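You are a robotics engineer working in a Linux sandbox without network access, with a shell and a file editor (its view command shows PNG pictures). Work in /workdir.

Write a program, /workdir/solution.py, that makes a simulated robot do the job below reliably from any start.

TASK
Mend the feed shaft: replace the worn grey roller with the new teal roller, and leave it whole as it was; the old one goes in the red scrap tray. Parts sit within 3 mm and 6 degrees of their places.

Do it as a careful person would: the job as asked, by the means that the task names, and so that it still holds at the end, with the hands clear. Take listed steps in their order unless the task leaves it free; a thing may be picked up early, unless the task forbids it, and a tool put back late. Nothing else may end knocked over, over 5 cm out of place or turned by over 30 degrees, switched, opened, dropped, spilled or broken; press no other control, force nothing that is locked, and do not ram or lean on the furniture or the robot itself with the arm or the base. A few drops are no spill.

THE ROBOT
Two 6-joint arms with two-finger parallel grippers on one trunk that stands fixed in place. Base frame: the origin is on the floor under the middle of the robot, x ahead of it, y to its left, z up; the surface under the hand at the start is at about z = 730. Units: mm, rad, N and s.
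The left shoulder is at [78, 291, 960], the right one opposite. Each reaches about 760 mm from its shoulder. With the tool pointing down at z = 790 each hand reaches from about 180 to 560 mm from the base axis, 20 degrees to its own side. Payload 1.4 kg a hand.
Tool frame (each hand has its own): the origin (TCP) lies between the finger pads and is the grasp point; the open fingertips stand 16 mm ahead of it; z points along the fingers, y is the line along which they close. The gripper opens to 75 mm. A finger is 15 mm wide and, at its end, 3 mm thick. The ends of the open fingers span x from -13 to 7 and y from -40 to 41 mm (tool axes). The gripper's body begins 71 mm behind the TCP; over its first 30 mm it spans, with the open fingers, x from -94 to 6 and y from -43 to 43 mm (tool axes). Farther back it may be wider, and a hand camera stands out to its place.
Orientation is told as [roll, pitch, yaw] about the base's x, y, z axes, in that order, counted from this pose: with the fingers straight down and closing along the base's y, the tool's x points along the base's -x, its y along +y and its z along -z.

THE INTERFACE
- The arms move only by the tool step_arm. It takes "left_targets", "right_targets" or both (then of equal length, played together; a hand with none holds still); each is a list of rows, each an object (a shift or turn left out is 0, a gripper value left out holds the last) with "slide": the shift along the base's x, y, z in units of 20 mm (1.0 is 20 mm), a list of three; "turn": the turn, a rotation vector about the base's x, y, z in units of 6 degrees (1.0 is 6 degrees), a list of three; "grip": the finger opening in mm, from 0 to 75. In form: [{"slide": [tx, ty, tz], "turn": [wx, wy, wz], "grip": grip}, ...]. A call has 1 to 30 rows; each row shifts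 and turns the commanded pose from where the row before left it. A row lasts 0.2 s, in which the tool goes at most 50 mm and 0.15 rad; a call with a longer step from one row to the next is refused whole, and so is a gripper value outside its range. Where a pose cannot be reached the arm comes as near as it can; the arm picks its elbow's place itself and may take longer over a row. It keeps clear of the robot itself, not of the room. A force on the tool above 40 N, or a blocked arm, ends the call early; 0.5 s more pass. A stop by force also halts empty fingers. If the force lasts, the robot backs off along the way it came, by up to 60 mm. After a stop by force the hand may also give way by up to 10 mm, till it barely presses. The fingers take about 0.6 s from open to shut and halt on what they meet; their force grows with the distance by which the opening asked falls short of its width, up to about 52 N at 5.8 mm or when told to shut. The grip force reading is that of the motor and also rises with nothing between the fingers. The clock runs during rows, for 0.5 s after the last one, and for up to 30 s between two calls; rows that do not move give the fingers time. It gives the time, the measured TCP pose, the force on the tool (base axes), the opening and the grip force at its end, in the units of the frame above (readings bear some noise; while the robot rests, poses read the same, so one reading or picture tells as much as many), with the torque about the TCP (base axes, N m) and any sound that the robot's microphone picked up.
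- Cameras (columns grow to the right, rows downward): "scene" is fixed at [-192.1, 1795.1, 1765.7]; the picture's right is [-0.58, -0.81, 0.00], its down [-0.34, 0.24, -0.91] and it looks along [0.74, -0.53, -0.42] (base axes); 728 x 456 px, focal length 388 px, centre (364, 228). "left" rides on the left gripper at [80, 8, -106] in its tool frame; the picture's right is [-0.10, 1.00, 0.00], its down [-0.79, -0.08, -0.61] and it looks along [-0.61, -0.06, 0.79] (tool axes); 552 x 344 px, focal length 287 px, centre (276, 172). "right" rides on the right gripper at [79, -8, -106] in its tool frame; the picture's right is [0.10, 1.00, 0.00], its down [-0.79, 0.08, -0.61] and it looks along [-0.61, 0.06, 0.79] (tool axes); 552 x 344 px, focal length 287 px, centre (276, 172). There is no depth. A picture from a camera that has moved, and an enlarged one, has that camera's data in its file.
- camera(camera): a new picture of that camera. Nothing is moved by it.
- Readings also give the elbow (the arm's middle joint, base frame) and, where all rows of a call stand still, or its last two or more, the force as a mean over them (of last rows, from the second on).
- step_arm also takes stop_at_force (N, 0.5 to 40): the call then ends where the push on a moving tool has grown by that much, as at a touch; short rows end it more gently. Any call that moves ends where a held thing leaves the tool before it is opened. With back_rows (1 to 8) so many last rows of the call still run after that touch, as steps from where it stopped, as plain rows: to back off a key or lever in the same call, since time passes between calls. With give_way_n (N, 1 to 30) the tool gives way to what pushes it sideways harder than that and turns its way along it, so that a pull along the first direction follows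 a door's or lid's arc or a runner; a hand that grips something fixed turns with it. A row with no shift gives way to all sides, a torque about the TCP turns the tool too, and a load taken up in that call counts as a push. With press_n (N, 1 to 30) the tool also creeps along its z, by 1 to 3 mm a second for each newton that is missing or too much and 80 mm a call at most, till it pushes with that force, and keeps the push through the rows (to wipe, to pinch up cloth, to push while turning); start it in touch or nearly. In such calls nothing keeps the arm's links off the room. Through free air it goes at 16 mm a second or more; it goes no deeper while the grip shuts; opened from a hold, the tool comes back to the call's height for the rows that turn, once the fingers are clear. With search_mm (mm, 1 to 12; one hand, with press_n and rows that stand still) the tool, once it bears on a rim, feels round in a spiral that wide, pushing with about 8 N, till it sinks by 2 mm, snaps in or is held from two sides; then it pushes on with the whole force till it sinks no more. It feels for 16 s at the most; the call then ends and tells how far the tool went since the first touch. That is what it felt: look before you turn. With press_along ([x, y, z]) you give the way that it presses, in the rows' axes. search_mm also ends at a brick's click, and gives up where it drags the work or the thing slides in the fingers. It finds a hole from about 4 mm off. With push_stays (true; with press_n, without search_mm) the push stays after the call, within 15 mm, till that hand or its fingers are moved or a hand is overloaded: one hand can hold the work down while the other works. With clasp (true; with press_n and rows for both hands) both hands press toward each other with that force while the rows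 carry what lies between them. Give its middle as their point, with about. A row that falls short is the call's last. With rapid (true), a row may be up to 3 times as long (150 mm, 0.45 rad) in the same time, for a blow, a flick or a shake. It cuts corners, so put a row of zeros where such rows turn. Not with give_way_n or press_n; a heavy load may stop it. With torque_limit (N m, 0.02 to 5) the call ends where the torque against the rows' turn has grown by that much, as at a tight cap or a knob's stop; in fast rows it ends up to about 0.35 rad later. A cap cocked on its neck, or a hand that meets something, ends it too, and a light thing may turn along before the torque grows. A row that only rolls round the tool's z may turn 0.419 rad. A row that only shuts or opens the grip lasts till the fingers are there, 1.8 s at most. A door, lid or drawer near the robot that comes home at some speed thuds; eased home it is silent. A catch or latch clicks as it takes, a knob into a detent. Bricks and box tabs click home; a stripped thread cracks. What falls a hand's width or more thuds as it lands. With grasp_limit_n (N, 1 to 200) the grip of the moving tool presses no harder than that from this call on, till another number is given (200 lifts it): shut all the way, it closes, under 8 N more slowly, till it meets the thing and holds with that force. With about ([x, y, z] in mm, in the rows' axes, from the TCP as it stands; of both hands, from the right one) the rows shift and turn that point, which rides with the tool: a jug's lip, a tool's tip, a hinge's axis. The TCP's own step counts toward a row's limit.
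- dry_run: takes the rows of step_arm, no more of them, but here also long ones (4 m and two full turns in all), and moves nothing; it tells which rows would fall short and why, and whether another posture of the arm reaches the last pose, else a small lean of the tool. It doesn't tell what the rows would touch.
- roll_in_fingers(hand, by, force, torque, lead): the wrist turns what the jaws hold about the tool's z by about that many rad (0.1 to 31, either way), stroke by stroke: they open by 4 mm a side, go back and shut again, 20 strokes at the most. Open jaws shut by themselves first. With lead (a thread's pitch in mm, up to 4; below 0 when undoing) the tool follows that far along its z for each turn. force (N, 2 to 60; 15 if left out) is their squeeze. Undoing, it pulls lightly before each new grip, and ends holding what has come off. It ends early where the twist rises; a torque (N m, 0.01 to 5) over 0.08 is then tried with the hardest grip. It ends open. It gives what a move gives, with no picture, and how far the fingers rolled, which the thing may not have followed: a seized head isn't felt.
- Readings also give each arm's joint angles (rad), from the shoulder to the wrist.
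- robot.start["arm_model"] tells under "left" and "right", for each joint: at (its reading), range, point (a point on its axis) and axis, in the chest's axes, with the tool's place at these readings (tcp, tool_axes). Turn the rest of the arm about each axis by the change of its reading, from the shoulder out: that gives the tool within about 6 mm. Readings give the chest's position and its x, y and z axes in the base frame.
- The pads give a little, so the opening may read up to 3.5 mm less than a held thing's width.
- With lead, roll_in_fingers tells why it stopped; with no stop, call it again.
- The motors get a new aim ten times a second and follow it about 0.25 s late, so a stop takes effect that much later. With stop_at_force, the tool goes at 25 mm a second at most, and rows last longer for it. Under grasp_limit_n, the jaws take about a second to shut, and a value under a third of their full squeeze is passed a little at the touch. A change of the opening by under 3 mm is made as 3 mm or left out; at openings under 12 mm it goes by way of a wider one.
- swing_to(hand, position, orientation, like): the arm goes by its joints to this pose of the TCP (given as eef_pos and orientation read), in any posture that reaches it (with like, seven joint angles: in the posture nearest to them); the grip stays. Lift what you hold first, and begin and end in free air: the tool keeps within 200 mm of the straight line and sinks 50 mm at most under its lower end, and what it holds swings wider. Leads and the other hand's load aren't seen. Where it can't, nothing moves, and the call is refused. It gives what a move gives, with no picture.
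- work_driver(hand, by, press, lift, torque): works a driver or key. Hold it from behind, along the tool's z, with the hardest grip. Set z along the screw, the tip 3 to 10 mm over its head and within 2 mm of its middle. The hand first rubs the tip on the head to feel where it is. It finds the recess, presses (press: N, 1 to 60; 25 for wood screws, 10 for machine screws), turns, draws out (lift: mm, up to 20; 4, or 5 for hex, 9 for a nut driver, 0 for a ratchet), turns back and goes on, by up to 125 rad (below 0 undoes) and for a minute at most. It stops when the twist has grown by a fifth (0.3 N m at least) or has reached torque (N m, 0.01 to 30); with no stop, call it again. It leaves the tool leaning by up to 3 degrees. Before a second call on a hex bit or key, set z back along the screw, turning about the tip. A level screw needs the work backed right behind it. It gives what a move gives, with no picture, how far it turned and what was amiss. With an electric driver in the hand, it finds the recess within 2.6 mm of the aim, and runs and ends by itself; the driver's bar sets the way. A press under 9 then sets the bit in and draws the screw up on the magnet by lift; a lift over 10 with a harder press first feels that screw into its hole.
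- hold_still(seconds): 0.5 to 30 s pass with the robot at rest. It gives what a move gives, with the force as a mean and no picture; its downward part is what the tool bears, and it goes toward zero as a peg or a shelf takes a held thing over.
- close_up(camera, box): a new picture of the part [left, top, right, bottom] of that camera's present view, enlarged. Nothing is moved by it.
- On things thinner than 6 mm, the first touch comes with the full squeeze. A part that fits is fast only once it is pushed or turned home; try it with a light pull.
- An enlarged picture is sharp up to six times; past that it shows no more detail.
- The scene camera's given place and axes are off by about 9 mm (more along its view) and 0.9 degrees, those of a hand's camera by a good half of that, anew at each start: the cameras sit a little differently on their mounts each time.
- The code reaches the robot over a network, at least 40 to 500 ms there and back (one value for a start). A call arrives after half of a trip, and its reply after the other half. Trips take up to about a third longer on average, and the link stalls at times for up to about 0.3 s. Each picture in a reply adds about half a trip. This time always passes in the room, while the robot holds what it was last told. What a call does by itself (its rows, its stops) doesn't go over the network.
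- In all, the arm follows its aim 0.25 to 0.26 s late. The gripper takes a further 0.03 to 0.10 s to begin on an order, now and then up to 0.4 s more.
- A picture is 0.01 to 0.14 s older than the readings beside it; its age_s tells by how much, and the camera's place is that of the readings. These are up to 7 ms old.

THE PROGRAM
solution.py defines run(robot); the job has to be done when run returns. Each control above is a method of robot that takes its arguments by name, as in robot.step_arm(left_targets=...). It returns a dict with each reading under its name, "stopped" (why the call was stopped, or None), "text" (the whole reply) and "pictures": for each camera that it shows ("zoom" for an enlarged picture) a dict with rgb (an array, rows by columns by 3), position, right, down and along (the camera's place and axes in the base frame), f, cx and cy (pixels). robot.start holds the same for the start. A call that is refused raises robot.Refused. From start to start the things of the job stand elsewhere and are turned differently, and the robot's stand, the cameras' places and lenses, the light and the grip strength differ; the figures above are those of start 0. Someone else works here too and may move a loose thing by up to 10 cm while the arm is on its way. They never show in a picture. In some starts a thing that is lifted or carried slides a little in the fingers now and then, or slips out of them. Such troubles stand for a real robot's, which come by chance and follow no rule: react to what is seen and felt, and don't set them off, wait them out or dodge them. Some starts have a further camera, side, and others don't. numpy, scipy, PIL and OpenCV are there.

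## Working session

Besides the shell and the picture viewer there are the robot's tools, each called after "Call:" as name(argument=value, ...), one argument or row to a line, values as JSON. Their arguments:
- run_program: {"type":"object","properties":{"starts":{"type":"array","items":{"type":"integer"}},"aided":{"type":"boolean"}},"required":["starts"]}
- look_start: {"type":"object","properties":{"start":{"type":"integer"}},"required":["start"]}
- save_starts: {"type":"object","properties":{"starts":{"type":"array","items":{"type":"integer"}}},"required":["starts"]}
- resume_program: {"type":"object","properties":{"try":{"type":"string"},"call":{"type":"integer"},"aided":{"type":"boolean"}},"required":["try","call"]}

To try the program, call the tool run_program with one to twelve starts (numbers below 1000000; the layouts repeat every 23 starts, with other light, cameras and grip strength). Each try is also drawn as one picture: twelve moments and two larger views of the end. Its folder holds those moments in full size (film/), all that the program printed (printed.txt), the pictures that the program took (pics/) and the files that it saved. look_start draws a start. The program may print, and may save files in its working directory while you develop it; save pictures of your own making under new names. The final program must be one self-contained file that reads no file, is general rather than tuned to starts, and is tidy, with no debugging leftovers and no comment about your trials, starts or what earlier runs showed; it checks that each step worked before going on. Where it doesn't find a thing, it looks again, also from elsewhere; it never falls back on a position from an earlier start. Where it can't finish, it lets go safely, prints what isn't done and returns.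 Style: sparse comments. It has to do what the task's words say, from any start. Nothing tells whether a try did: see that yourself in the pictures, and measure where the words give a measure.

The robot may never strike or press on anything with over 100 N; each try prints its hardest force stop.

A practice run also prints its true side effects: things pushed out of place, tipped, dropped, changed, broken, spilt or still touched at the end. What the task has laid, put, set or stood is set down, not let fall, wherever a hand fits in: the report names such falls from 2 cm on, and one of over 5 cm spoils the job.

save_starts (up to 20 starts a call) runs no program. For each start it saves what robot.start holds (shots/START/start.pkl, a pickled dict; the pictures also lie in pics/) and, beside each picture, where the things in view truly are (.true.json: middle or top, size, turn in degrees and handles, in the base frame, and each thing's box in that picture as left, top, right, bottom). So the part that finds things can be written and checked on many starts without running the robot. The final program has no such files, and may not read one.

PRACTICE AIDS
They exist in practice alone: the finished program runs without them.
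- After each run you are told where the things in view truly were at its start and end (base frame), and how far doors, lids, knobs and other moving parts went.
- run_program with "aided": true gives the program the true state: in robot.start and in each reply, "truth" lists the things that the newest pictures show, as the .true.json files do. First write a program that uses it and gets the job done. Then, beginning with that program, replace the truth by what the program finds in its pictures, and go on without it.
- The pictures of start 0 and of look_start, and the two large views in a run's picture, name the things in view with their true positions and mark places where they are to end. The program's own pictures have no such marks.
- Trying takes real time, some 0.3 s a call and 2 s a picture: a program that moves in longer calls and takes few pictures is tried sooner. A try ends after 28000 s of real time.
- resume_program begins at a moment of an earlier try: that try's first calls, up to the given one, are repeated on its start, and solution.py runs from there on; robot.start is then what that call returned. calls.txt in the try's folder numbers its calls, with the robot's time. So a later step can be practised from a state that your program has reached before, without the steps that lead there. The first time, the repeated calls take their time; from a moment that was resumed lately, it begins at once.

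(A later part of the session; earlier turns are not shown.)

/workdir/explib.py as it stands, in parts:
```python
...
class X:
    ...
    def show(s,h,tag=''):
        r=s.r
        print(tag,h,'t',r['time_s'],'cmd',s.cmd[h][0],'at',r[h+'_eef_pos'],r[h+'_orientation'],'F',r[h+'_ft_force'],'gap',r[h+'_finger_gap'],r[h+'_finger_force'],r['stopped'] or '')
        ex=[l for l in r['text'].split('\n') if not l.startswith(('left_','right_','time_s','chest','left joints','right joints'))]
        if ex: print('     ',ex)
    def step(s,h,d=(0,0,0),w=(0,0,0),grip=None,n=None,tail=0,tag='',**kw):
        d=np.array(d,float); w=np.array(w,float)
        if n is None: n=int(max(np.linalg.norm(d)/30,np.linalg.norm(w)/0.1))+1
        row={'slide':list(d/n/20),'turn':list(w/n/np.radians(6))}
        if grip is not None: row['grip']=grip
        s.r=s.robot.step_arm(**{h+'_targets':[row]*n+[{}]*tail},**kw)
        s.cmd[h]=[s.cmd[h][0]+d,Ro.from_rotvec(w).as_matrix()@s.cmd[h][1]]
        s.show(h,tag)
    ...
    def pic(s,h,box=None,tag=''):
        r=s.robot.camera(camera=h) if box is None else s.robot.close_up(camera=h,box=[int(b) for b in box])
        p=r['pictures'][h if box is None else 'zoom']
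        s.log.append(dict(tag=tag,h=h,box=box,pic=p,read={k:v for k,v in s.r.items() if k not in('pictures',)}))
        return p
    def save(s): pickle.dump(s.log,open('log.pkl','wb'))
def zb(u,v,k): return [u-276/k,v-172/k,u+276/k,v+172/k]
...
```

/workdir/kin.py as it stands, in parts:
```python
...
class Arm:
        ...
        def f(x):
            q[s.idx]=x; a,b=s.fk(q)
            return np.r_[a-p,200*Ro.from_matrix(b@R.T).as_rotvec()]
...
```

Call:
run_program(
  starts=[1,16,3],
  aided=true,
)

```text
start 1: the program ran to its end; ended at 37 s after 50 calls; force stops 0; side effects: none; picture: runs/010_start1/film.png
truly, at the start (base frame, mm): feed shaft stand middle [480.0, 20.0, 792.0], turned -81.0 degrees; new teal roller middle [491.0, -262.0, 754.0], turned -4.0 degrees; drive gear middle [480.0, 20.0, 839.0], turned -81.0 degrees; retaining cap middle [480.0, 20.0, 854.0], turned -81.0 degrees; worn grey roller middle [484.0, 20.0, 775.0], turned -81.0 degrees; scrap top [521.0, 194.0, 734.0], turned -125.0 degrees; red scrap tray middle [521.0, 194.0, 746.0], turned -125.0 degrees; roller board middle [546.0, -271.0, 734.0], turned -97.0 degrees
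truly, at the end (base frame, mm): feed shaft stand middle [480.0, 20.0, 792.0], turned -81.0 degrees; bronze bush middle [480.0, 20.0, 755.0], turned -81.0 degrees; new teal roller middle [491.0, -262.0, 754.0], turned -4.0 degrees; shaft spacer middle [480.0, 20.0, 798.0], turned -81.0 degrees; feed roller middle [480.0, 20.0, 819.0], turned -81.0 degrees; drive gear middle [480.0, 20.0, 839.0], turned -81.0 degrees; retaining cap middle [480.0, 20.0, 854.0], turned -81.0 degrees; worn grey roller middle [484.0, 20.0, 775.0], turned -81.0 degrees; scrap top [521.0, 194.0, 734.0], turned -125.0 degrees; red scrap tray middle [521.0, 194.0, 746.0], turned -125.0 degrees; roller board middle [546.0, -271.0, 734.0], turned -97.0 degrees
 ['head pan, tilt: [-0.023, 0.909]']
 left t 6.7 cmd [422.06  60.19 879.9 ] at [422.8, 59.8, 878.0] [0.0, -0.508, -0.591] F [0.3, 0.1, -2.0] gap 74.9 0.1 
      ['head pan, tilt: [-0.023, 0.909]']
 left t 8.8 cmd [409.53  26.54 841.9 ] at [409.6, 25.1, 842.9] [-0.007, -0.501, -0.098] F [-1.3, 2.2, 1.6] gap 74.9 0.1 
      ['head pan, tilt: [-0.023, 0.909]']
 left t 11.8 cmd [447.43  83.44 839.  ] at [447.6, 83.0, 840.2] [0.011, -0.503, -1.075] F [-4.4, 1.3, 0.4] gap 74.9 0.0 
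      ['head pan, tilt: [-0.023, 0.909]']
 left t 13.9 cmd [396.63  75.91 788.8 ] at [395.7, 74.3, 790.2] [-0.008, -0.789, -0.598] F [0.4, -0.3, 2.0] gap 74.9 0.2 
      ['head pan, tilt: [-0.023, 0.909]']
 left t 15.4 cmd [347.8  110.37 828.6 ] at [347.2, 111.3, 830.0] [0.003, -0.805, -0.584] F [0.3, -0.3, 0.8] gap 74.9 0.1 
      ['head pan, tilt: [-0.023, 0.909]']
 left t 18.1 cmd [299.6  148.07 994.5 ] at [299.0, 148.0, 994.3] [-0.003, -0.007, -0.012] F [-4.0, 2.3, -1.1] gap 74.9 0.0 
      ['head pan, tilt: [-0.023, 0.909]']
 right t 20.3 cmd [352.83 -77.07 880.  ] at [351.9, -78.7, 880.5] [0.004, 0.002, 0.644] F [-2.8, -2.8, 0.0] gap 74.9 0.0 
      ['head pan, tilt: [-0.023, 0.909]']
 right t 22.0 cmd [377.52 -57.15 839.5 ] at [375.7, -59.2, 839.2] [-0.004, -0.295, 0.658] F [3.1, 2.6, -0.8] gap 74.9 0.0 
      ['head pan, tilt: [-0.023, 0.909]']
 right t 23.5 cmd [410.24 -32.5  800.3 ] at [410.2, -31.9, 801.6] [0.0, -0.508, 0.653] F [-1.4, -0.9, 0.9] gap 74.9 0.0 
      ['head pan, tilt: [-0.023, 0.909]']
 right t 25.0 cmd [400.49 -41.2  878.7 ] at [404.6, -40.5, 879.0] [-0.002, -0.499, 0.649] F [1.9, 3.0, 0.1] gap 74.9 0.1 
      ['head pan, tilt: [-0.023, 0.909]']
 right t 27.1 cmd [435.14 -72.02 839.7 ] at [436.4, -73.9, 839.6] [-0.005, -0.494, 1.146] F [3.3, 2.2, -0.1] gap 74.9 0.0 
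      ['head pan, tilt: [-0.023, 0.909]']
 right t 30.0 cmd [379.88   6.83 840.1 ] at [379.6, 7.1, 840.6] [0.007, -0.506, 0.157] F [-1.7, -2.9, -0.3] gap 74.9 0.1 
      ['head pan, tilt: [-0.023, 0.909]']
 right t 32.2 cmd [376.88 -59.06 789.5 ] at [377.0, -58.5, 789.2] [-0.005, -0.794, 0.647] F [-0.5, 1.4, 1.6] gap 74.9 0.1 
      ['head pan, tilt: [-0.023, 0.909]']
 right t 33.7 cmd [328.74 -95.71 830.3 ] at [330.7, -94.4, 831.0] [0.004, -0.808, 0.648] F [1.6, 1.7, -1.8] gap 74.9 0.0 
      ['head pan, tilt: [-0.023, 0.909]']
 right t 36.6 cmd [ 309.84 -119.81  995.3 ] at [309.3, -118.3, 994.9] [0.012, -0.004, 0.014] F [-2.1, 0.2, -0.9] gap 74.9 0.0 
      ['head pan, tilt: [-0.023, 0.909]']

start 16: the program ran to its end; ended at 47 s after 50 calls; force stops 0; side effects: none; picture: runs/010_start16/film.png
truly, at the start (base frame, mm): feed shaft stand middle [472.0, -8.0, 792.0], turned -82.0 degrees; new teal roller middle [430.0, -259.0, 754.0], turned 179.0 degrees; feed roller middle [472.0, -8.0, 819.0], turned -82.0 degrees; drive gear middle [472.0, -8.0, 839.0], turned -82.0 degrees; retaining cap middle [472.0, -8.0, 854.0], turned -82.0 degrees; worn grey roller middle [476.0, -8.0, 775.0], turned -82.0 degrees; scrap top [457.0, 166.0, 734.0], turned -78.0 degrees; red scrap tray middle [457.0, 166.0, 746.0], turned -78.0 degrees; roller board middle [508.0, -277.0, 734.0], turned -78.0 degrees
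truly, at the end (base frame, mm): feed shaft stand middle [472.0, -8.0, 792.0], turned -82.0 degrees; bronze bush middle [472.0, -8.0, 755.0], turned -82.0 degrees; new teal roller middle [430.0, -259.0, 754.0], turned 179.0 degrees; shaft spacer middle [472.0, -8.0, 798.0], turned -82.0 degrees; feed roller middle [472.0, -8.0, 819.0], turned -82.0 degrees; drive gear middle [472.0, -8.0, 839.0], turned -82.0 degrees; retaining cap middle [472.0, -8.0, 854.0], turned -82.0 degrees; worn grey roller middle [476.0, -8.0, 775.0], turned -82.0 degrees; scrap top [457.0, 166.0, 734.0], turned -78.0 degrees; red scrap tray middle [457.0, 166.0, 746.0], turned -78.0 degrees; roller board middle [508.0, -277.0, 734.0], turned -78.0 degrees
 
      ['head pan, tilt: [0.052, 1.021]']
 left t 8.9 cmd [416.16  33.75 878.3 ] at [416.9, 34.5, 876.5] [0.002, -0.503, -0.644] F [1.1, 0.6, -2.9] gap 74.9 0.0 
      ['head pan, tilt: [0.052, 1.021]']
 left t 11.7 cmd [401.97   1.15 841.8 ] at [401.2, 1.7, 843.3] [-0.007, -0.5, -0.164] F [-2.8, 2.9, 0.4] gap 74.9 0.1 
      ['head pan, tilt: [0.052, 1.021]']
 left t 15.2 cmd [443.66  55.12 838.5 ] at [444.2, 57.1, 841.3] [0.007, -0.501, -1.129] F [-3.9, 2.9, 0.6] gap 74.9 0.0 
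      ['head pan, tilt: [0.052, 1.021]']
 left t 17.9 cmd [391.37  49.89 787.2 ] at [390.8, 51.3, 790.5] [0.004, -0.798, -0.656] F [0.1, 0.3, 1.7] gap 74.9 0.0 
      ['head pan, tilt: [0.052, 1.021]']
 left t 20.1 cmd [344.42  86.39 826.7 ] at [345.3, 85.9, 829.5] [0.002, -0.81, -0.642] F [1.9, -1.3, -1.3] gap 74.9 0.0 
      ['head pan, tilt: [0.052, 1.021]']
 left t 23.6 cmd [302.72 136.19 993.3 ] at [303.6, 137.6, 995.1] [0.004, 0.01, -0.005] F [-2.9, 2.2, -2.1] gap 74.9 0.0 
      ['head pan, tilt: [0.052, 1.021]']
 right t 25.9 cmd [ 341.46 -100.52  880.  ] at [341.2, -101.3, 882.3] [-0.002, 0.002, 0.607] F [-0.9, -0.9, 0.4] gap 74.9 0.1 
      ['head pan, tilt: [0.052, 1.021]']
 right t 28.3 cmd [366.2  -82.39 837.7 ] at [364.9, -83.2, 836.9] [0.0, -0.295, 0.618] F [2.0, 2.0, -0.6] gap 74.9 0.0 
      ['head pan, tilt: [0.052, 1.021]']
 right t 30.4 cmd [399.87 -59.23 800.8 ] at [398.7, -60.4, 801.8] [-0.002, -0.501, 0.621] F [-2.3, -0.1, 1.2] gap 74.9 0.1 
      ['head pan, tilt: [0.052, 1.021]']
 right t 32.6 cmd [391.58 -64.65 879.  ] at [390.7, -65.5, 877.5] [-0.002, -0.501, 0.623] F [1.0, -0.2, -1.6] gap 74.9 0.0 
      ['head pan, tilt: [0.052, 1.021]']
 right t 35.1 cmd [429.01 -97.01 841.5 ] at [428.5, -96.5, 842.4] [-0.009, -0.506, 1.112] F [-3.1, -0.7, -0.5] gap 74.9 0.2 
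      ['head pan, tilt: [0.052, 1.021]']
 right t 38.6 cmd [373.18 -20.14 839.1 ] at [373.1, -19.2, 839.2] [0.015, -0.504, 0.124] F [-3.0, -4.2, 0.4] gap 74.9 0.1 
      ['head pan, tilt: [0.052, 1.021]']
 right t 41.4 cmd [366.02 -84.11 789.9 ] at [365.8, -85.4, 790.1] [0.005, -0.794, 0.599] F [-1.2, 0.9, 2.8] gap 74.9 0.0 
      ['head pan, tilt: [0.052, 1.021]']
 right t 43.6 cmd [ 317.21 -116.58  829.8 ] at [317.7, -117.3, 831.1] [-0.005, -0.801, 0.623] F [1.8, 1.3, -2.3] gap 74.9 0.1 
      ['head pan, tilt: [0.052, 1.021]']
 right t 46.9 cmd [ 306.41 -133.38  994.6 ] at [306.3, -134.5, 994.5] [0.002, -0.012, 0.016] F [-2.4, -1.1, -2.1] gap 74.9 0.1 
      ['head pan, tilt: [0.052, 1.021]']

start 3: the program ran to its end; ended at 41 s after 50 calls; force stops 0; side effects: none; picture: runs/010_start3/film.png
truly, at the start (base frame, mm): feed shaft stand middle [466.0, -89.0, 792.0], turned -143.0 degrees; new teal roller middle [435.0, -288.0, 754.0], turned -26.0 degrees; shaft spacer middle [466.0, -89.0, 798.0], turned -143.0 degrees; feed roller middle [466.0, -89.0, 819.0], turned -143.0 degrees; drive gear middle [466.0, -89.0, 839.0], turned -143.0 degrees; retaining cap middle [466.0, -89.0, 854.0], turned -143.0 degrees; worn grey roller middle [468.0, -92.0, 775.0], turned -143.0 degrees; scrap top [541.0, 163.0, 734.0], turned -92.0 degrees; roller board middle [465.0, -308.0, 734.0], turned -84.0 degrees; red scrap tray middle [541.0, 163.0, 746.0], turned -92.0 degrees
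truly, at the end (base frame, mm): feed shaft stand middle [466.0, -89.0, 792.0], turned -143.0 degrees; bronze bush middle [466.0, -89.0, 755.0], turned -143.0 degrees; new teal roller middle [435.0, -288.0, 754.0], turned -26.0 degrees; shaft spacer middle [466.0, -89.0, 798.0], turned -143.0 degrees; feed roller middle [466.0, -89.0, 819.0], turned -143.0 degrees; drive gear middle [466.0, -89.0, 839.0], turned -143.0 degrees; retaining cap middle [466.0, -89.0, 854.0], turned -143.0 degrees; worn grey roller middle [468.0, -92.0, 775.0], turned -143.0 degrees; scrap top [541.0, 163.0, 734.0], turned -92.0 degrees; roller board middle [465.0, -308.0, 734.0], turned -84.0 degrees; red scrap tray middle [541.0, 163.0, 746.0], turned -92.0 degrees
t: [-0.182, 1.004]']
 left t 10.2 cmd [399.08 -69.77 841.4 ] at [399.5, -71.1, 842.2] [-0.006, -0.505, -0.269] F [-0.7, 2.7, 0.7] gap 75.1 0.0 
      ['head pan, tilt: [-0.182, 1.004]']
 left t 13.5 cmd [444.44 -20.94 839.2 ] at [444.8, -22.9, 839.6] [0.011, -0.503, -1.257] F [-3.8, 2.5, 0.5] gap 75.1 0.0 
      ['head pan, tilt: [-0.182, 1.004]']
 left t 15.8 cmd [393.44 -17.86 789.6 ] at [392.5, -18.9, 789.0] [-0.014, -0.792, -0.763] F [1.4, -0.6, 0.0] gap 75.1 0.1 
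      ['head pan, tilt: [-0.182, 1.004]']
 left t 17.6 cmd [351.41  22.73 830.6 ] at [352.3, 21.3, 828.6] [0.003, -0.806, -0.768] F [2.7, 0.0, -1.4] gap 75.1 0.0 
      ['head pan, tilt: [-0.182, 1.004]']
 left t 20.9 cmd [266.51  63.03 997.9 ] at [266.8, 63.2, 996.1] [0.012, -0.005, -0.009] F [-2.3, 3.2, -2.2] gap 75.1 0.0 
      ['head pan, tilt: [-0.182, 1.004]']
 right t 22.7 cmd [ 324.13 -162.88  880.1 ] at [322.6, -162.0, 882.0] [0.004, -0.001, 0.475] F [-1.1, 0.1, 0.6] gap 75.1 0.0 
      ['head pan, tilt: [-0.182, 1.004]']
 right t 24.5 cmd [ 352.18 -149.83  838.1 ] at [351.6, -149.9, 838.5] [-0.003, -0.292, 0.482] F [0.5, 0.0, -0.2] gap 75.1 0.0 
      ['head pan, tilt: [-0.182, 1.004]']
 right t 26.3 cmd [ 386.72 -130.44  799.6 ] at [386.6, -130.2, 801.3] [-0.003, -0.508, 0.484] F [0.1, -0.2, 1.0] gap 75.1 0.1 
      ['head pan, tilt: [-0.182, 1.004]']
 right t 28.1 cmd [ 377.38 -135.35  878.3 ] at [378.1, -135.0, 876.2] [-0.001, -0.501, 0.483] F [0.4, -0.7, -1.8] gap 75.1 0.1 
      ['head pan, tilt: [-0.182, 1.004]']
 right t 30.4 cmd [ 409.52 -172.36  842.1 ] at [409.8, -172.4, 841.5] [-0.002, -0.501, 0.967] F [-4.6, -0.3, 0.3] gap 75.1 0.1 
      ['head pan, tilt: [-0.182, 1.004]']
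 right t 33.6 cmd [365.74 -86.89 840.6 ] at [365.5, -86.7, 841.7] [0.005, -0.501, -0.012] F [-1.8, -2.8, 0.1] gap 75.1 0.0 
      ['head pan, tilt: [-0.182, 1.004]']
 right t 36.0 cmd [ 350.89 -149.14  788.9 ] at [349.9, -149.8, 790.3] [0.007, -0.796, 0.466] F [0.1, 1.3, 2.4] gap 75.1 0.1 
      ['head pan, tilt: [-0.182, 1.004]']
 right t 37.6 cmd [ 298.4  -175.96  828.6 ] at [307.0, -171.6, 823.9] [-0.004, -0.801, 0.48] F [1.4, 2.4, -1.5] gap 75.1 0.1 
      ["right hand out of reach, approached as far as the arm can: row 3 (row 3: the arm would meet the robot's body; short by 11.0 mm and 0.0 rad)", 'head pan, tilt: [-0.182, 1.004]']
 right t 40.6 cmd [ 317.1  -227.66 1000.5 ] at [326.0, -224.4, 994.3] [0.01, -0.002, 0.019] F [-3.5, 0.3, -2.7] gap 75.1 0.0 
      ['head pan, tilt: [-0.182, 1.004]']
```

```bash
cd /workdir; cat > /tmp/r.py <<'E'
import pickle,numpy as np,cv2,sys
ims=[]
for s,idx in ((1,[1,3,5,13]),(16,[1,19,21,29]),(3,[1,3,21,31])):
    L=pickle.load(open(f'runs/010_start{s}/log.pkl','rb'))
    ims.append(np.hstack([L[i]['pic']['rgb'][::-1,::-1,::-1][:,86:466] for i in idx]))
cv2.imwrite('v/a.png',np.vstack(ims))
E
python3 /tmp/r.py
```

```text
(no output)
```

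View /workdir/v/a.png

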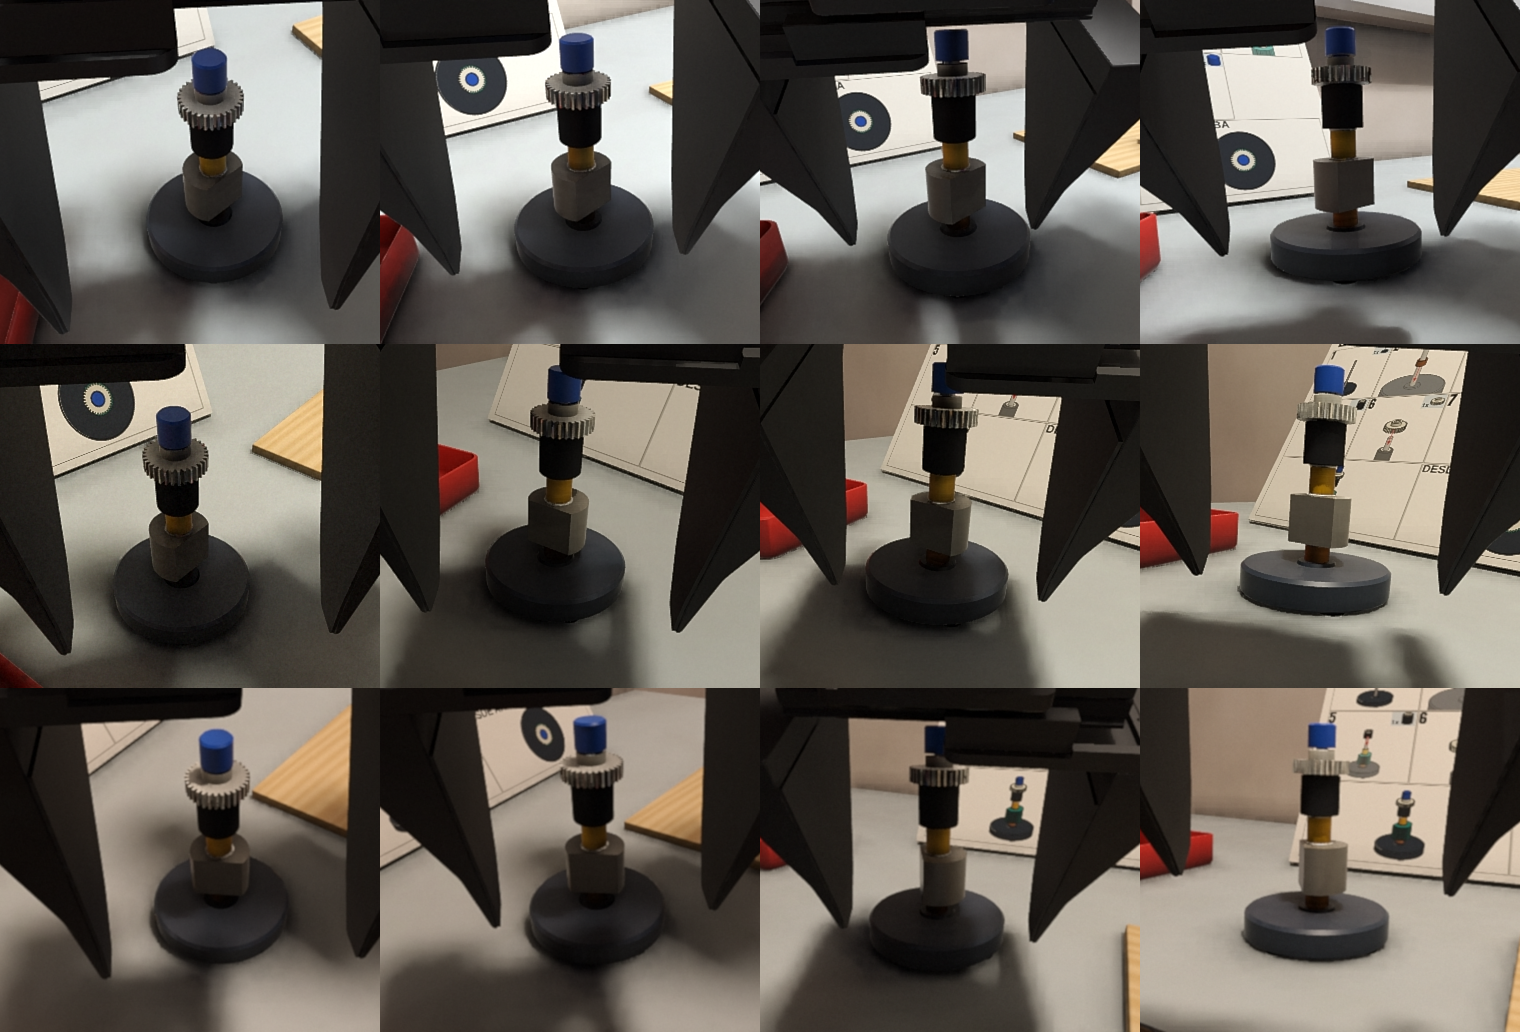

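```bash
cd /workdir; cat > vis0.py <<'E'
import numpy as np, cv2
from scipy.spatial.transform import Rotation as Ro
def unit(v): return v/np.linalg.norm(v,axis=-1,keepdims=True)
class View:
    def __init__(s,p):
        s.rgb=p['rgb']; s.f=p['f']; s.c=np.array([p['cx'],p['cy']])-0.5; s.pos=np.array(p['position'])
        M=np.array([p['right'],p['down'],p['along']]); U,_,V=np.linalg.svd(M); s.R=U@V
        s.im=cv2.GaussianBlur(s.rgb.astype('f4'),(0,0),0.8)
    def proj(s,P):
        d=(P-s.pos)@s.R.T; return s.c+s.f*d[...,:2]/d[...,2:]
def contour(solids,eye,step):
    """solids: (r,z0,z1,ctop,cbot,use) -> points, tangents, solid index"""
    P=[];T=[];I=[]
    az=np.arctan2(eye[1],eye[0]); D=np.hypot(*eye[:2])
    for i,(r,z0,z1,ct,cb,use) in enumerate(solids):
        b=np.arccos(r/D)
        def arc(rr,z,a0,a1):
            a=az+np.linspace(a0,a1,max(3,int(abs(a1-a0)*rr/step)))
            P.append(np.c_[rr*np.cos(a),rr*np.sin(a),np.full(len(a),z)]); T.append(np.c_[-np.sin(a),np.cos(a),0*a]); I.append(np.full(len(a),i))
        if 's' in use:
            for sg in(-1,1):
                z=np.linspace(z0+cb+.7,z1-ct-.7,max(3,int((z1-z0)/step))); a=az+sg*b
                P.append(np.c_[np.full(len(z),r*np.cos(a)),np.full(len(z),r*np.sin(a)),z]); T.append(np.tile([0,0,sg*1.],(len(z),1))); I.append(np.full(len(z),i))
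        def rim(z,c,up,a0,a1):
            a=az+np.linspace(a0,a1,max(3,int(abs(a1-a0)*r/step))); n=np.c_[np.cos(a),np.sin(a)]
            k=((n@eye[:2]-r)+up*(eye[2]-z))>0
            k=k if (up>0)==(a0>0) else k
            rr=np.where(k,r,r-c) if (up*(eye[2]-z)>0) else np.where(k,r-c,r)
            zz=np.where(rr==r,z-up*c,z)
            P.append(np.c_[n*rr[:,None],zz]); T.append(np.c_[-np.sin(a),np.cos(a),0*a]*(1 if up>0 else -1)*(1 if up*(eye[2]-z)>0 else -1)); I.append(np.full(len(a),i))
        for key,z,c,up in(('t',z1,ct,1),('b',z0,cb,-1)):
            if key in use:
                if up*(eye[2]-z)>0: rim(z,c,up,b+.12,2*np.pi-b-.12)
                else: rim(z,c,up,-b+.12,b-.12)
    P=np.vstack(P);T=np.vstack(T);I=np.concatenate(I)
    ok=np.ones(len(P),bool); d=eye-P
    for i,(r,z0,z1,*_) in enumerate(solids):
        t0=(z0+.3-P[:,2])/d[:,2]; t1=(z1-.3-P[:,2])/d[:,2]; lo=np.maximum(np.minimum(t0,t1),0); hi=np.maximum(t0,t1)
        t=np.clip(-(P[:,:2]*d[:,:2]).sum(1)/(d[:,:2]**2).sum(1),lo,np.maximum(hi,lo))
        ok&=~((hi>lo)&(np.hypot(*(P[:,:2]+t[:,None]*d[:,:2]).T)<r+.5)&(I!=i))
    return P[ok],T[ok],I[ok]
def profiles(v,uv,n,L,gam=1.0):
    k=np.arange(-L-1,L+1.01,.5); t=np.c_[-n[:,1],n[:,0]]; acc=0
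    im=v.im if gam==1 else 255*(v.im/255)**gam
    for j in(-2,0,2):
        q=(uv[:,None]+k[None,:,None]*n[:,None]+j*t[:,None]).astype('f4')
        acc=acc+cv2.remap(im,q[...,0],q[...,1],cv2.INTER_LINEAR,borderMode=cv2.BORDER_REPLICATE)/3
    g=acc[:,2:]-acc[:,:-2]
    return k[1:-1],np.linalg.norm(g,axis=2),acc[:,1:-1].mean(2)
def measure(v,P,T,L,gam=1.0):
    uv=v.proj(P); t=unit(v.proj(P+.1*T)-uv); n=np.c_[-t[:,1],t[:,0]]
    k,G,lum=profiles(v,uv,n,L,gam)
    j=np.clip(np.argmax(G*np.exp(-.5*(k/(.8*L))**2),1),1,len(k)-2); r=np.arange(len(j))
    a,b,c=G[r,j-1],G[r,j],G[r,j+1]
    off=k[j]+.5*np.clip(.5*(a-c)/np.minimum(a-2*b+c,-1e-6),-1,1)
    w=b**2/(b**2+8**2)
    h,wd=v.rgb.shape[:2]; w=w*((uv>3).all(1)&(uv[:,0]<wd-4)&(uv[:,1]<h-4))
    return uv+off[:,None]*n,n,w
def fit(v,solids,p,R,Ls=(10,6,4,3,2.5),gam=1.0,step=1.5):
    for L in Ls:
        P,T,I=contour(solids,R.T@(v.pos-p),step)
        q,n,w=measure(v,P@R.T+p,T@R.T,L,gam)
        for it in range(4):
            W=P@R.T; f=lambda x:((v.proj(W+p+x[:3]+np.cross(R[:,:2]@x[3:],W))-q)*n).sum(1)
            e=f(np.zeros(5)); J=np.stack([(f(np.eye(5)[i]*1e-4)-e)/1e-4 for i in range(5)],1)
            ww=w/(1+(e/(L/4))**2)**2
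            x=-np.linalg.solve(J.T@(J*ww[:,None])+np.diag([1e-2]*3+[1e2]*2),J.T@(ww*e))
            p=p+x[:3]; R=Ro.from_rotvec(R[:,:2]@x[3:]).as_matrix()@R
    return p,R,dict(P=P,I=I,q=q,n=n,w=w,e=e)
def coarse(v,solids,p,R,rad):
    im=cv2.GaussianBlur(np.sqrt(v.rgb.astype('f4')+5)*16,(0,0),1.6); gx=cv2.Sobel(im,-1,1,0)/8; gy=cv2.Sobel(im,-1,0,1)/8
    pad=rad+2; maps=[]
    for o in range(8):
        g=np.linalg.norm(gx*np.cos(o*np.pi/8)+gy*np.sin(o*np.pi/8),axis=2); g2=np.linalg.norm(-gx*np.sin(o*np.pi/8)+gy*np.cos(o*np.pi/8),axis=2)
        g=np.maximum(g-g2,0); maps.append(np.pad(g/(g+6),pad))
    best=(-1,); c=p+R[:,2]*60; ray=unit(c-v.pos); D=np.linalg.norm(c-v.pos)
    for ds in(-.06,-.03,0,.03,.06):
      for ro in(-.06,-.03,0,.03,.06):
       for pi in(-.05,0,.05):
        R1=Ro.from_rotvec(ray*ro+v.R[0]*pi).as_matrix()@R; p1=c+ray*D*ds-R1[:,2]*60
        P,T,I=contour(solids,R1.T@(v.pos-p1),3); P=P@R1.T+p1; uv=v.proj(P); t=v.proj(P+.1*T@R1.T)-uv
        o=np.round(np.arctan2(t[:,0],-t[:,1])*8/np.pi).astype(int)%8; S=0
        for (a,b),oo in zip(np.round(uv).astype(int),o):
            if 0<=a<552 and 0<=b<344: S=S+maps[oo][b+2:b+2*rad+3,a+2:a+2*rad+3]
        j=np.unravel_index(np.argmax(S),S.shape); sc=S[j]/len(P)
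        if sc>best[0]:
            c1=p1+R1[:,2]*60; u=v.proj(c1)+[j[1]-rad,j[0]-rad]; r2=unit(np.r_[(u-v.c)/v.f,1]@v.R)
            Q=Ro.from_rotvec(np.cross(ray,r2)).as_matrix(); best=(sc,v.pos+Q@(p1-v.pos),Q@R1)
    return best
def draw(v,inf,p,R,s=2):
    im=cv2.resize((255*(v.rgb[...,::-1]/255.)**.7).astype('u1'),None,fx=s,fy=s,interpolation=cv2.INTER_CUBIC)
    for u,e,w in zip(v.proj(inf['P']@R.T+p),inf['e'],inf['w']):
        cv2.circle(im,tuple(np.round((u+.5)*s-.5).astype(int)),1,(0,255,0) if abs(e)<.7 and w>.3 else (0,0,255),-1)
    return im
E
cat > /tmp/r.py <<'E'
import sys,pickle; sys.path.insert(0,'/workdir')
from vis0 import *
from explib import rot
np.set_printoptions(precision=1,suppress=True,linewidth=200)
S=[(45,0,16,1.5,0,'stb'),(8,16,30,0,0,''),(18,30,60,0,0,''),(7.5,60,76,0,0,'s'),(12,76,102,0,0,'sb'),(17,102,110,0,0,''),(8.5,117,131,1,0,'st')]
ims=[];out=[]
for s in(1,16,3):
    L=pickle.load(open(f'runs/010_start{s}/log.pkl','rb')); T=L.pop()['truth']; st=np.r_[T['feed shaft stand']['centre'][:2],730]
    for i,l in enumerate(L):
        if l['tag']!='zoom': continue
        v=View(l['pic']); sc,p,R=coarse(v,S,st,np.eye(3),50)
        p,R,inf=fit(v,S,p,R,Ls=(5,4,3,2.5,2.5))
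        tcp=np.array(l['read'][l['h']+'_eef_pos'])
        print(s,l['h'],i,'%.2f'%sc,'dp',p-st,'top',p+R[:,2]*124-st-[0,0,124],'tilt',np.degrees(R[:2,2]),'inl %.2f'%np.mean((abs(inf['e'])<.7)*(inf['w']>.3)),np.round(l['read'][l['h']+'_orientation'],1))
        out.append((s,i,l,p,R))
        if s==1 and i in(1,5,13,29): ims.append(draw(v,inf,p,R,3)[::-1,::-1][:,520:1130])
cv2.imwrite('v/a.png',np.hstack(ims)); pickle.dump(out,open('/tmp/fits.pkl','wb'))
E
time python3 /tmp/r.py
```

```text
1 left 1 0.57 dp [ -6.2 -14.8   2.8] top [ -6.9 -10.2   2.7] tilt [-0.4  2.1] inl 0.67 [-0.   0.  -0.6]
1 left 3 0.61 dp [-0.3 -9.4  4.1] top [-3.6 -6.6  4. ] tilt [-1.5  1.3] inl 0.66 [ 0.  -0.3 -0.6]
1 left 5 0.65 dp [-1.8 -2.9  5.3] top [-6.6 -1.5  5.2] tilt [-2.2  0.7] inl 0.67 [ 0.  -0.5 -0.6]
1 left 7 0.62 dp [ 3.4 -5.5  5.7] top [-0.6 -4.5  5.7] tilt [-1.8  0.5] inl 0.68 [ 0.  -0.5 -0.6]
1 left 9 0.61 dp [-3.9 -8.5  2.1] top [-5.3 -7.4  2.1] tilt [-0.7  0.5] inl 0.66 [-0.  -0.5 -0.1]
1 left 11 0.63 dp [ 6.4 -5.8  4.4] top [-0.3 -3.5  4.2] tilt [-3.1  1.1] inl 0.75 [ 0.  -0.5 -1.1]
1 left 13 0.65 dp [-1.4 -7.5  8.8] top [-8.3 -7.9  8.6] tilt [-3.2 -0.2] inl 0.73 [-0.  -0.8 -0.6]
1 left 15 0.67 dp [ 0.9 -9.3 10.1] top [ -5.5 -10.1  10. ] tilt [-3.  -0.4] inl 0.68 [ 0.  -0.8 -0.6]
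1 right 17 0.52 dp [-4.3  1.2  2. ] top [-0.3 -3.1  1.9] tilt [ 1.8 -2. ] inl 0.69 [0.  0.  0.6]
1 right 19 0.62 dp [-3.7  3.7  2. ] top [ 0.3 -2.2  1.8] tilt [ 1.8 -2.7] inl 0.70 [-0.  -0.3  0.7]
1 right 21 0.61 dp [-4.5  4.5  1.2] top [ 0.1 -2.1  0.9] tilt [ 2.1 -3. ] inl 0.67 [ 0.  -0.5  0.7]
1 right 23 0.60 dp [-6.1  6.   2.1] top [-1.6 -0.7  1.9] tilt [ 2.1 -3.1] inl 0.69 [-0.  -0.5  0.6]
1 right 25 0.62 dp [-4.3  3.6  3.9] top [ 0.7 -2.4  3.7] tilt [ 2.3 -2.8] inl 0.70 [-0.  -0.5  1.1]
1 right 27 0.70 dp [-4.2  6.1 -2.2] top [-0.5 -0.6 -2.4] tilt [ 1.7 -3.1] inl 0.83 [ 0.  -0.5  0.2]
1 right 29 0.74 dp [-4.6  3.3  0.5] top [-1.6 -5.3  0.2] tilt [ 1.4 -4. ] inl 0.82 [-0.  -0.8  0.6]
1 right 31 0.76 dp [-7.   5.6  1.2] top [-3.7 -2.7  0.9] tilt [ 1.5 -3.8] inl 0.85 [ 0.  -0.8  0.6]
16 left 1 0.53 dp [ 0.8  7.8 -6.1] top [ 5.5  2.9 -6.3] tilt [ 2.2 -2.3] inl 0.57 [-0.   0.  -0.6]
16 left 3 0.56 dp [ 2.8  7.8 -5.6] top [ 6.7  2.6 -5.7] tilt [ 1.8 -2.4] inl 0.63 [ 0.  -0.3 -0.6]
16 left 5 0.60 dp [-0.7 12.4 -2.3] top [ 1.4  8.4 -2.4] tilt [ 1.  -1.8] inl 0.44 [ 0.  -0.5 -0.6]
16 left 7 0.52 dp [ 3.  11.  -6.4] top [ 6.6  5.6 -6.5] tilt [ 1.7 -2.5] inl 0.61 [ 0.  -0.5 -0.6]
16 left 9 0.58 dp [-3.3 13.1 -4. ] top [ 8.5  5.9 -4.7] tilt [ 5.4 -3.3] inl 0.50 [-0.  -0.5 -0.2]
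16 left 11 0.58 dp [ 1.3 11.6 -3.8] top [ 2.4 13.1 -3.8] tilt [0.5 0.7] inl 0.62 [ 0.  -0.5 -1.1]
16 left 13 0.61 dp [ 1.9 10.  -9.3] top [ 2.5  6.3 -9.4] tilt [ 0.3 -1.7] inl 0.56 [ 0.  -0.8 -0.7]
16 left 15 0.62 dp [ -2.4  14.9 -10.7] top [ -1.8  11.5 -10.7] tilt [ 0.3 -1.6] inl 0.61 [ 0.  -0.8 -0.6]
16 right 17 0.55 dp [ 1.1 11.4  6.1] top [-0.7  8.5  6.1] tilt [-0.8 -1.3] inl 0.72 [-0.   0.   0.6]
16 right 19 0.60 dp [ 2.6 11.2  8.7] top [-0.1  8.2  8.7] tilt [-1.3 -1.4] inl 0.68 [ 0.  -0.3  0.6]
16 right 21 0.60 dp [2.2 9.1 9.6] top [-0.8  6.   9.5] tilt [-1.4 -1.4] inl 0.66 [-0.  -0.5  0.6]
16 right 23 0.63 dp [ 2.8 10.8 10.2] top [-0.3  7.7 10.1] tilt [-1.4 -1.4] inl 0.67 [-0.  -0.5  0.6]
16 right 25 0.62 dp [3.6 8.5 9.1] top [-0.4  5.8  9. ] tilt [-1.9 -1.2] inl 0.71 [-0.  -0.5  1.1]
16 right 27 0.67 dp [ 0.8 11.1  7.6] top [-1.   7.8  7.5] tilt [-0.8 -1.6] inl 0.78 [ 0.  -0.5  0.1]
16 right 29 0.76 dp [-1.3  5.8 13.3] top [-6.2  1.5 13.1] tilt [-2.3 -2. ] inl 0.81 [ 0.  -0.8  0.6]
16 right 31 0.79 dp [-1.5  7.4 15.4] top [-6.2  3.4 15.3] tilt [-2.2 -1.8] inl 0.84 [-0.  -0.8  0.6]
3 left 1 0.57 dp [ -7.5 -21.5   0.1] top [ -4.7 -18.5   0.1] tilt [1.3 1.4] inl 0.62 [ 0.  -0.  -0.8]
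3 left 3 0.58 dp [ -3.5 -20.5   4.1] top [ -2.  -19.1   4.1] tilt [0.7 0.7] inl 0.69 [ 0.  -0.3 -0.8]
3 left 5 0.55 dp [ -0.7 -16.1   5.9] top [ -0.6 -15.3   5.9] tilt [0.  0.4] inl 0.57 [ 0.  -0.5 -0.8]
3 left 7 0.62 dp [ -0.6 -17.1   5.9] top [ -0.7 -15.4   5.9] tilt [-0.1  0.8] inl 0.58 [ 0.  -0.5 -0.8]
3 left 9 0.58 dp [  2.2 -15.2   3.8] top [  4.5 -15.5   3.8] tilt [ 1.1 -0.1] inl 0.62 [-0.  -0.5 -0.3]
3 left 11 0.61 dp [ -5.5 -16.5   7.2] top [ -6.4 -13.9   7.1] tilt [-0.4  1.2] inl 0.65 [ 0.  -0.5 -1.3]
3 left 13 0.61 dp [ -5.  -16.4   8.3] top [ -8.9 -14.2   8.2] tilt [-1.8  1. ] inl 0.57 [-0.  -0.8 -0.8]
3 left 15 0.64 dp [ -3.9 -20.2   8.2] top [ -4.8 -20.8   8.2] tilt [-0.4 -0.3] inl 0.75 [ 0.  -0.8 -0.8]
3 right 17 0.54 dp [ 8.5 15.6 -5.9] top [ 5.6 16.  -5.9] tilt [-1.3  0.2] inl 0.60 [ 0.  -0.   0.5]
3 right 19 0.58 dp [12.7 13.  -1.7] top [ 8.7 14.7 -1.7] tilt [-1.9  0.8] inl 0.66 [-0.  -0.3  0.5]
3 right 21 0.58 dp [6.3 9.6 3.1] top [-0.7 11.5  2.9] tilt [-3.3  0.9] inl 0.45 [-0.  -0.5  0.5]
3 right 23 0.61 dp [17.8 12.9  0.1] top [13.5 15.7 -0. ] tilt [-2.   1.3] inl 0.62 [-0.  -0.5  0.5]
3 right 25 0.62 dp [10.8 15.5 -0.7] top [ 5.2 17.8 -0.9] tilt [-2.6  1.1] inl 0.64 [-0.  -0.5  1. ]
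3 right 27 0.66 dp [14.5  6.4  1.4] top [11.3  9.1  1.3] tilt [-1.5  1.3] inl 0.71 [ 0.  -0.5 -0. ]
3 right 29 0.71 dp [10.4  9.8  7.5] top [ 2.5 12.   7.2] tilt [-3.6  1. ] inl 0.77 [ 0.  -0.8  0.5]
3 right 31 0.71 dp [11.2 10.8  9.3] top [ 3.8 13.2  9.1] tilt [-3.4  1.1] inl 0.74 [-0.  -0.8  0.5]
real	0m17.598s
user	0m15.982s
sys	0m1.735s
```

View /workdir/v/a.png

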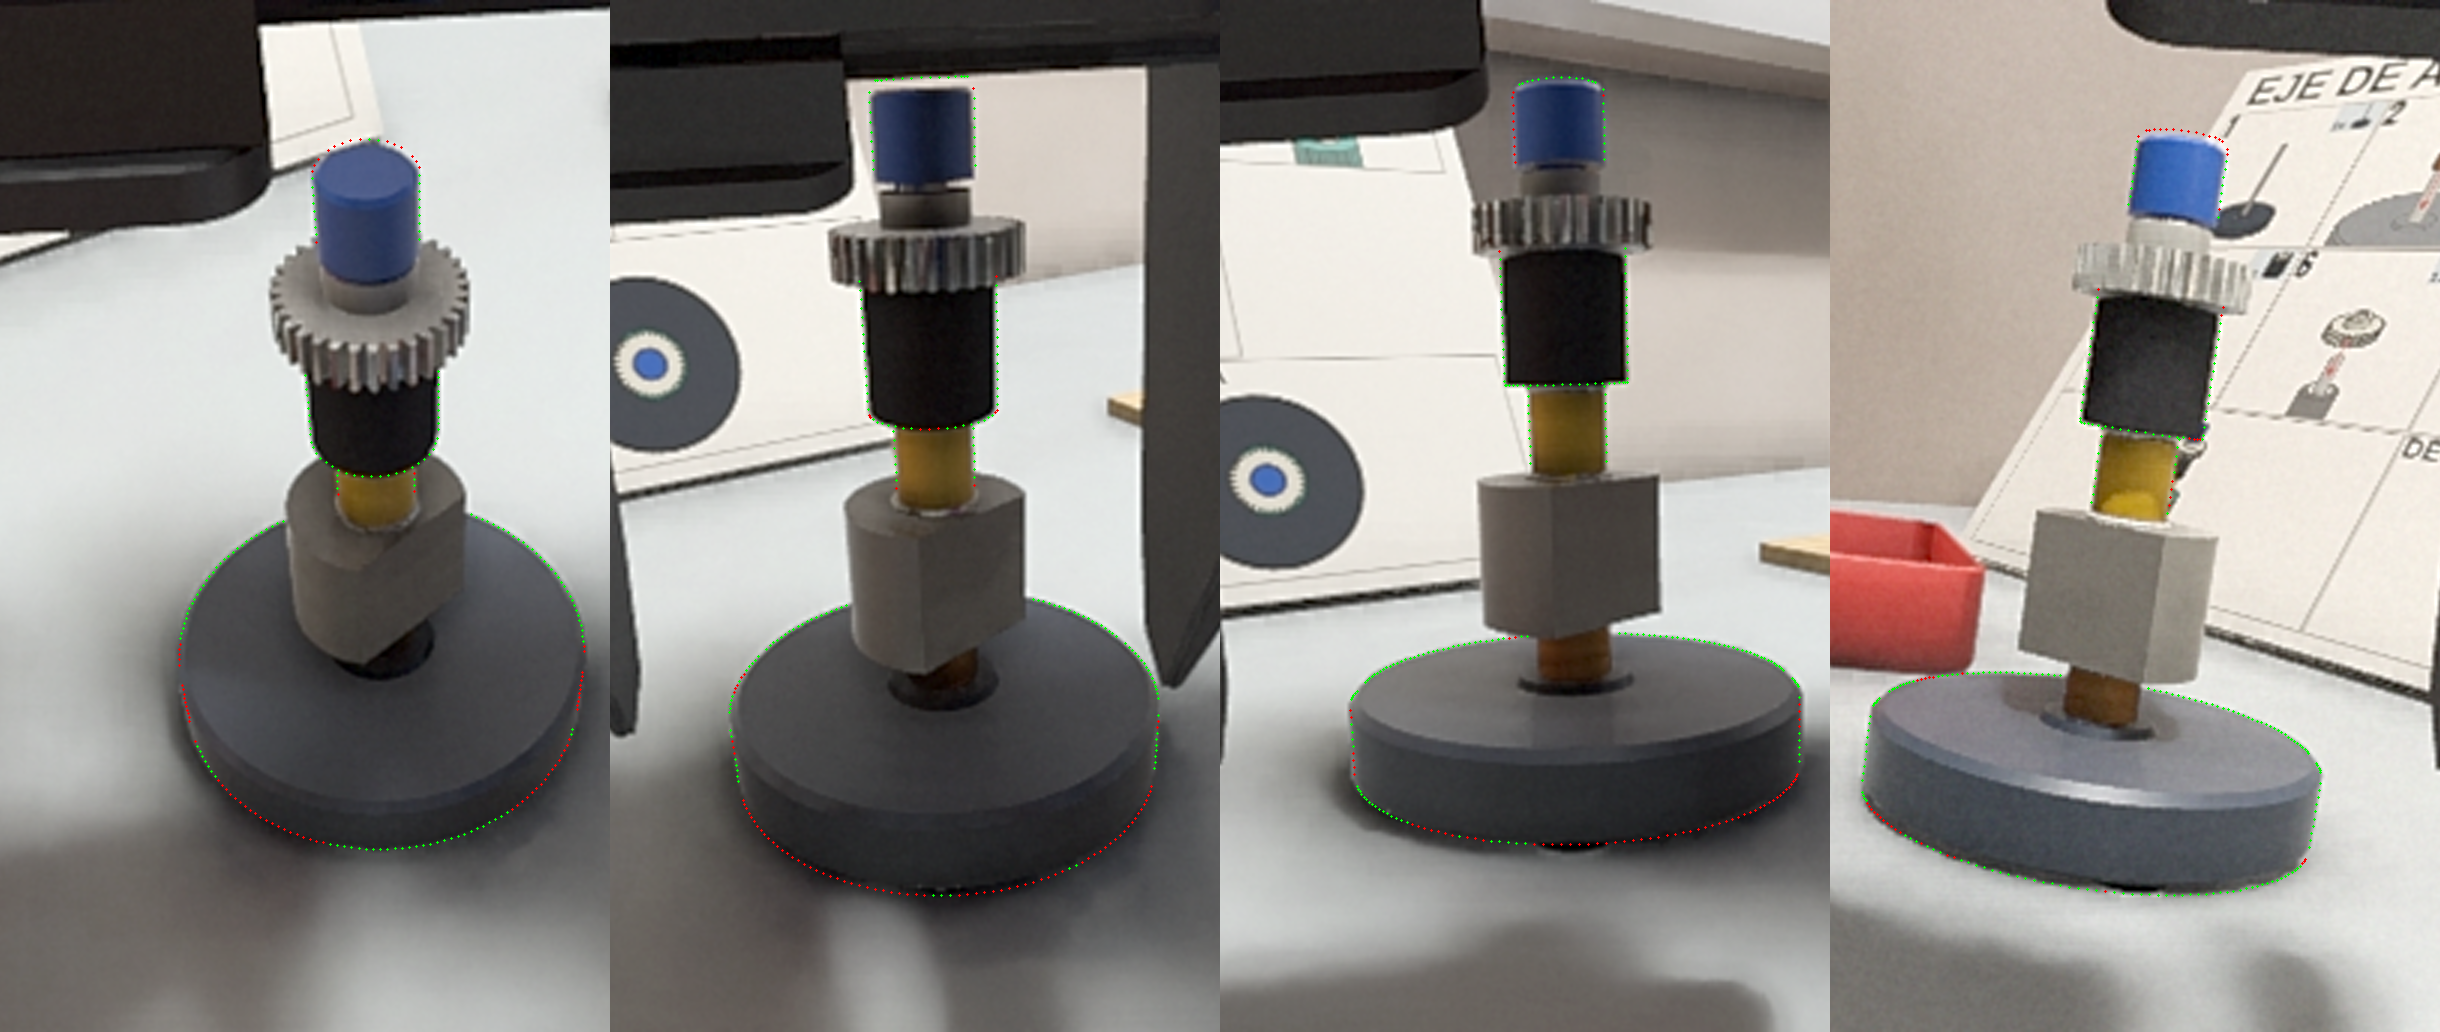

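```bash
cd /workdir; sed -i "s/'left joints','right joints'/'left joints','right joints','head pan'/" explib.py; cat > exp.py <<'E'
def run(robot):
    x=X(robot); x.show=lambda *a:None
    for h in ('left','right'):
        for g in (75,45,15):
            x.step(h,grip=g,n=1,tail=1)
            x.pic(h,tag='full'); x.pic(h,zb(276,160,2.8),tag='zoom')
    x.save()
E
cat kin.py explib.py exp.py > solution.py
```

```text
(no output)
```

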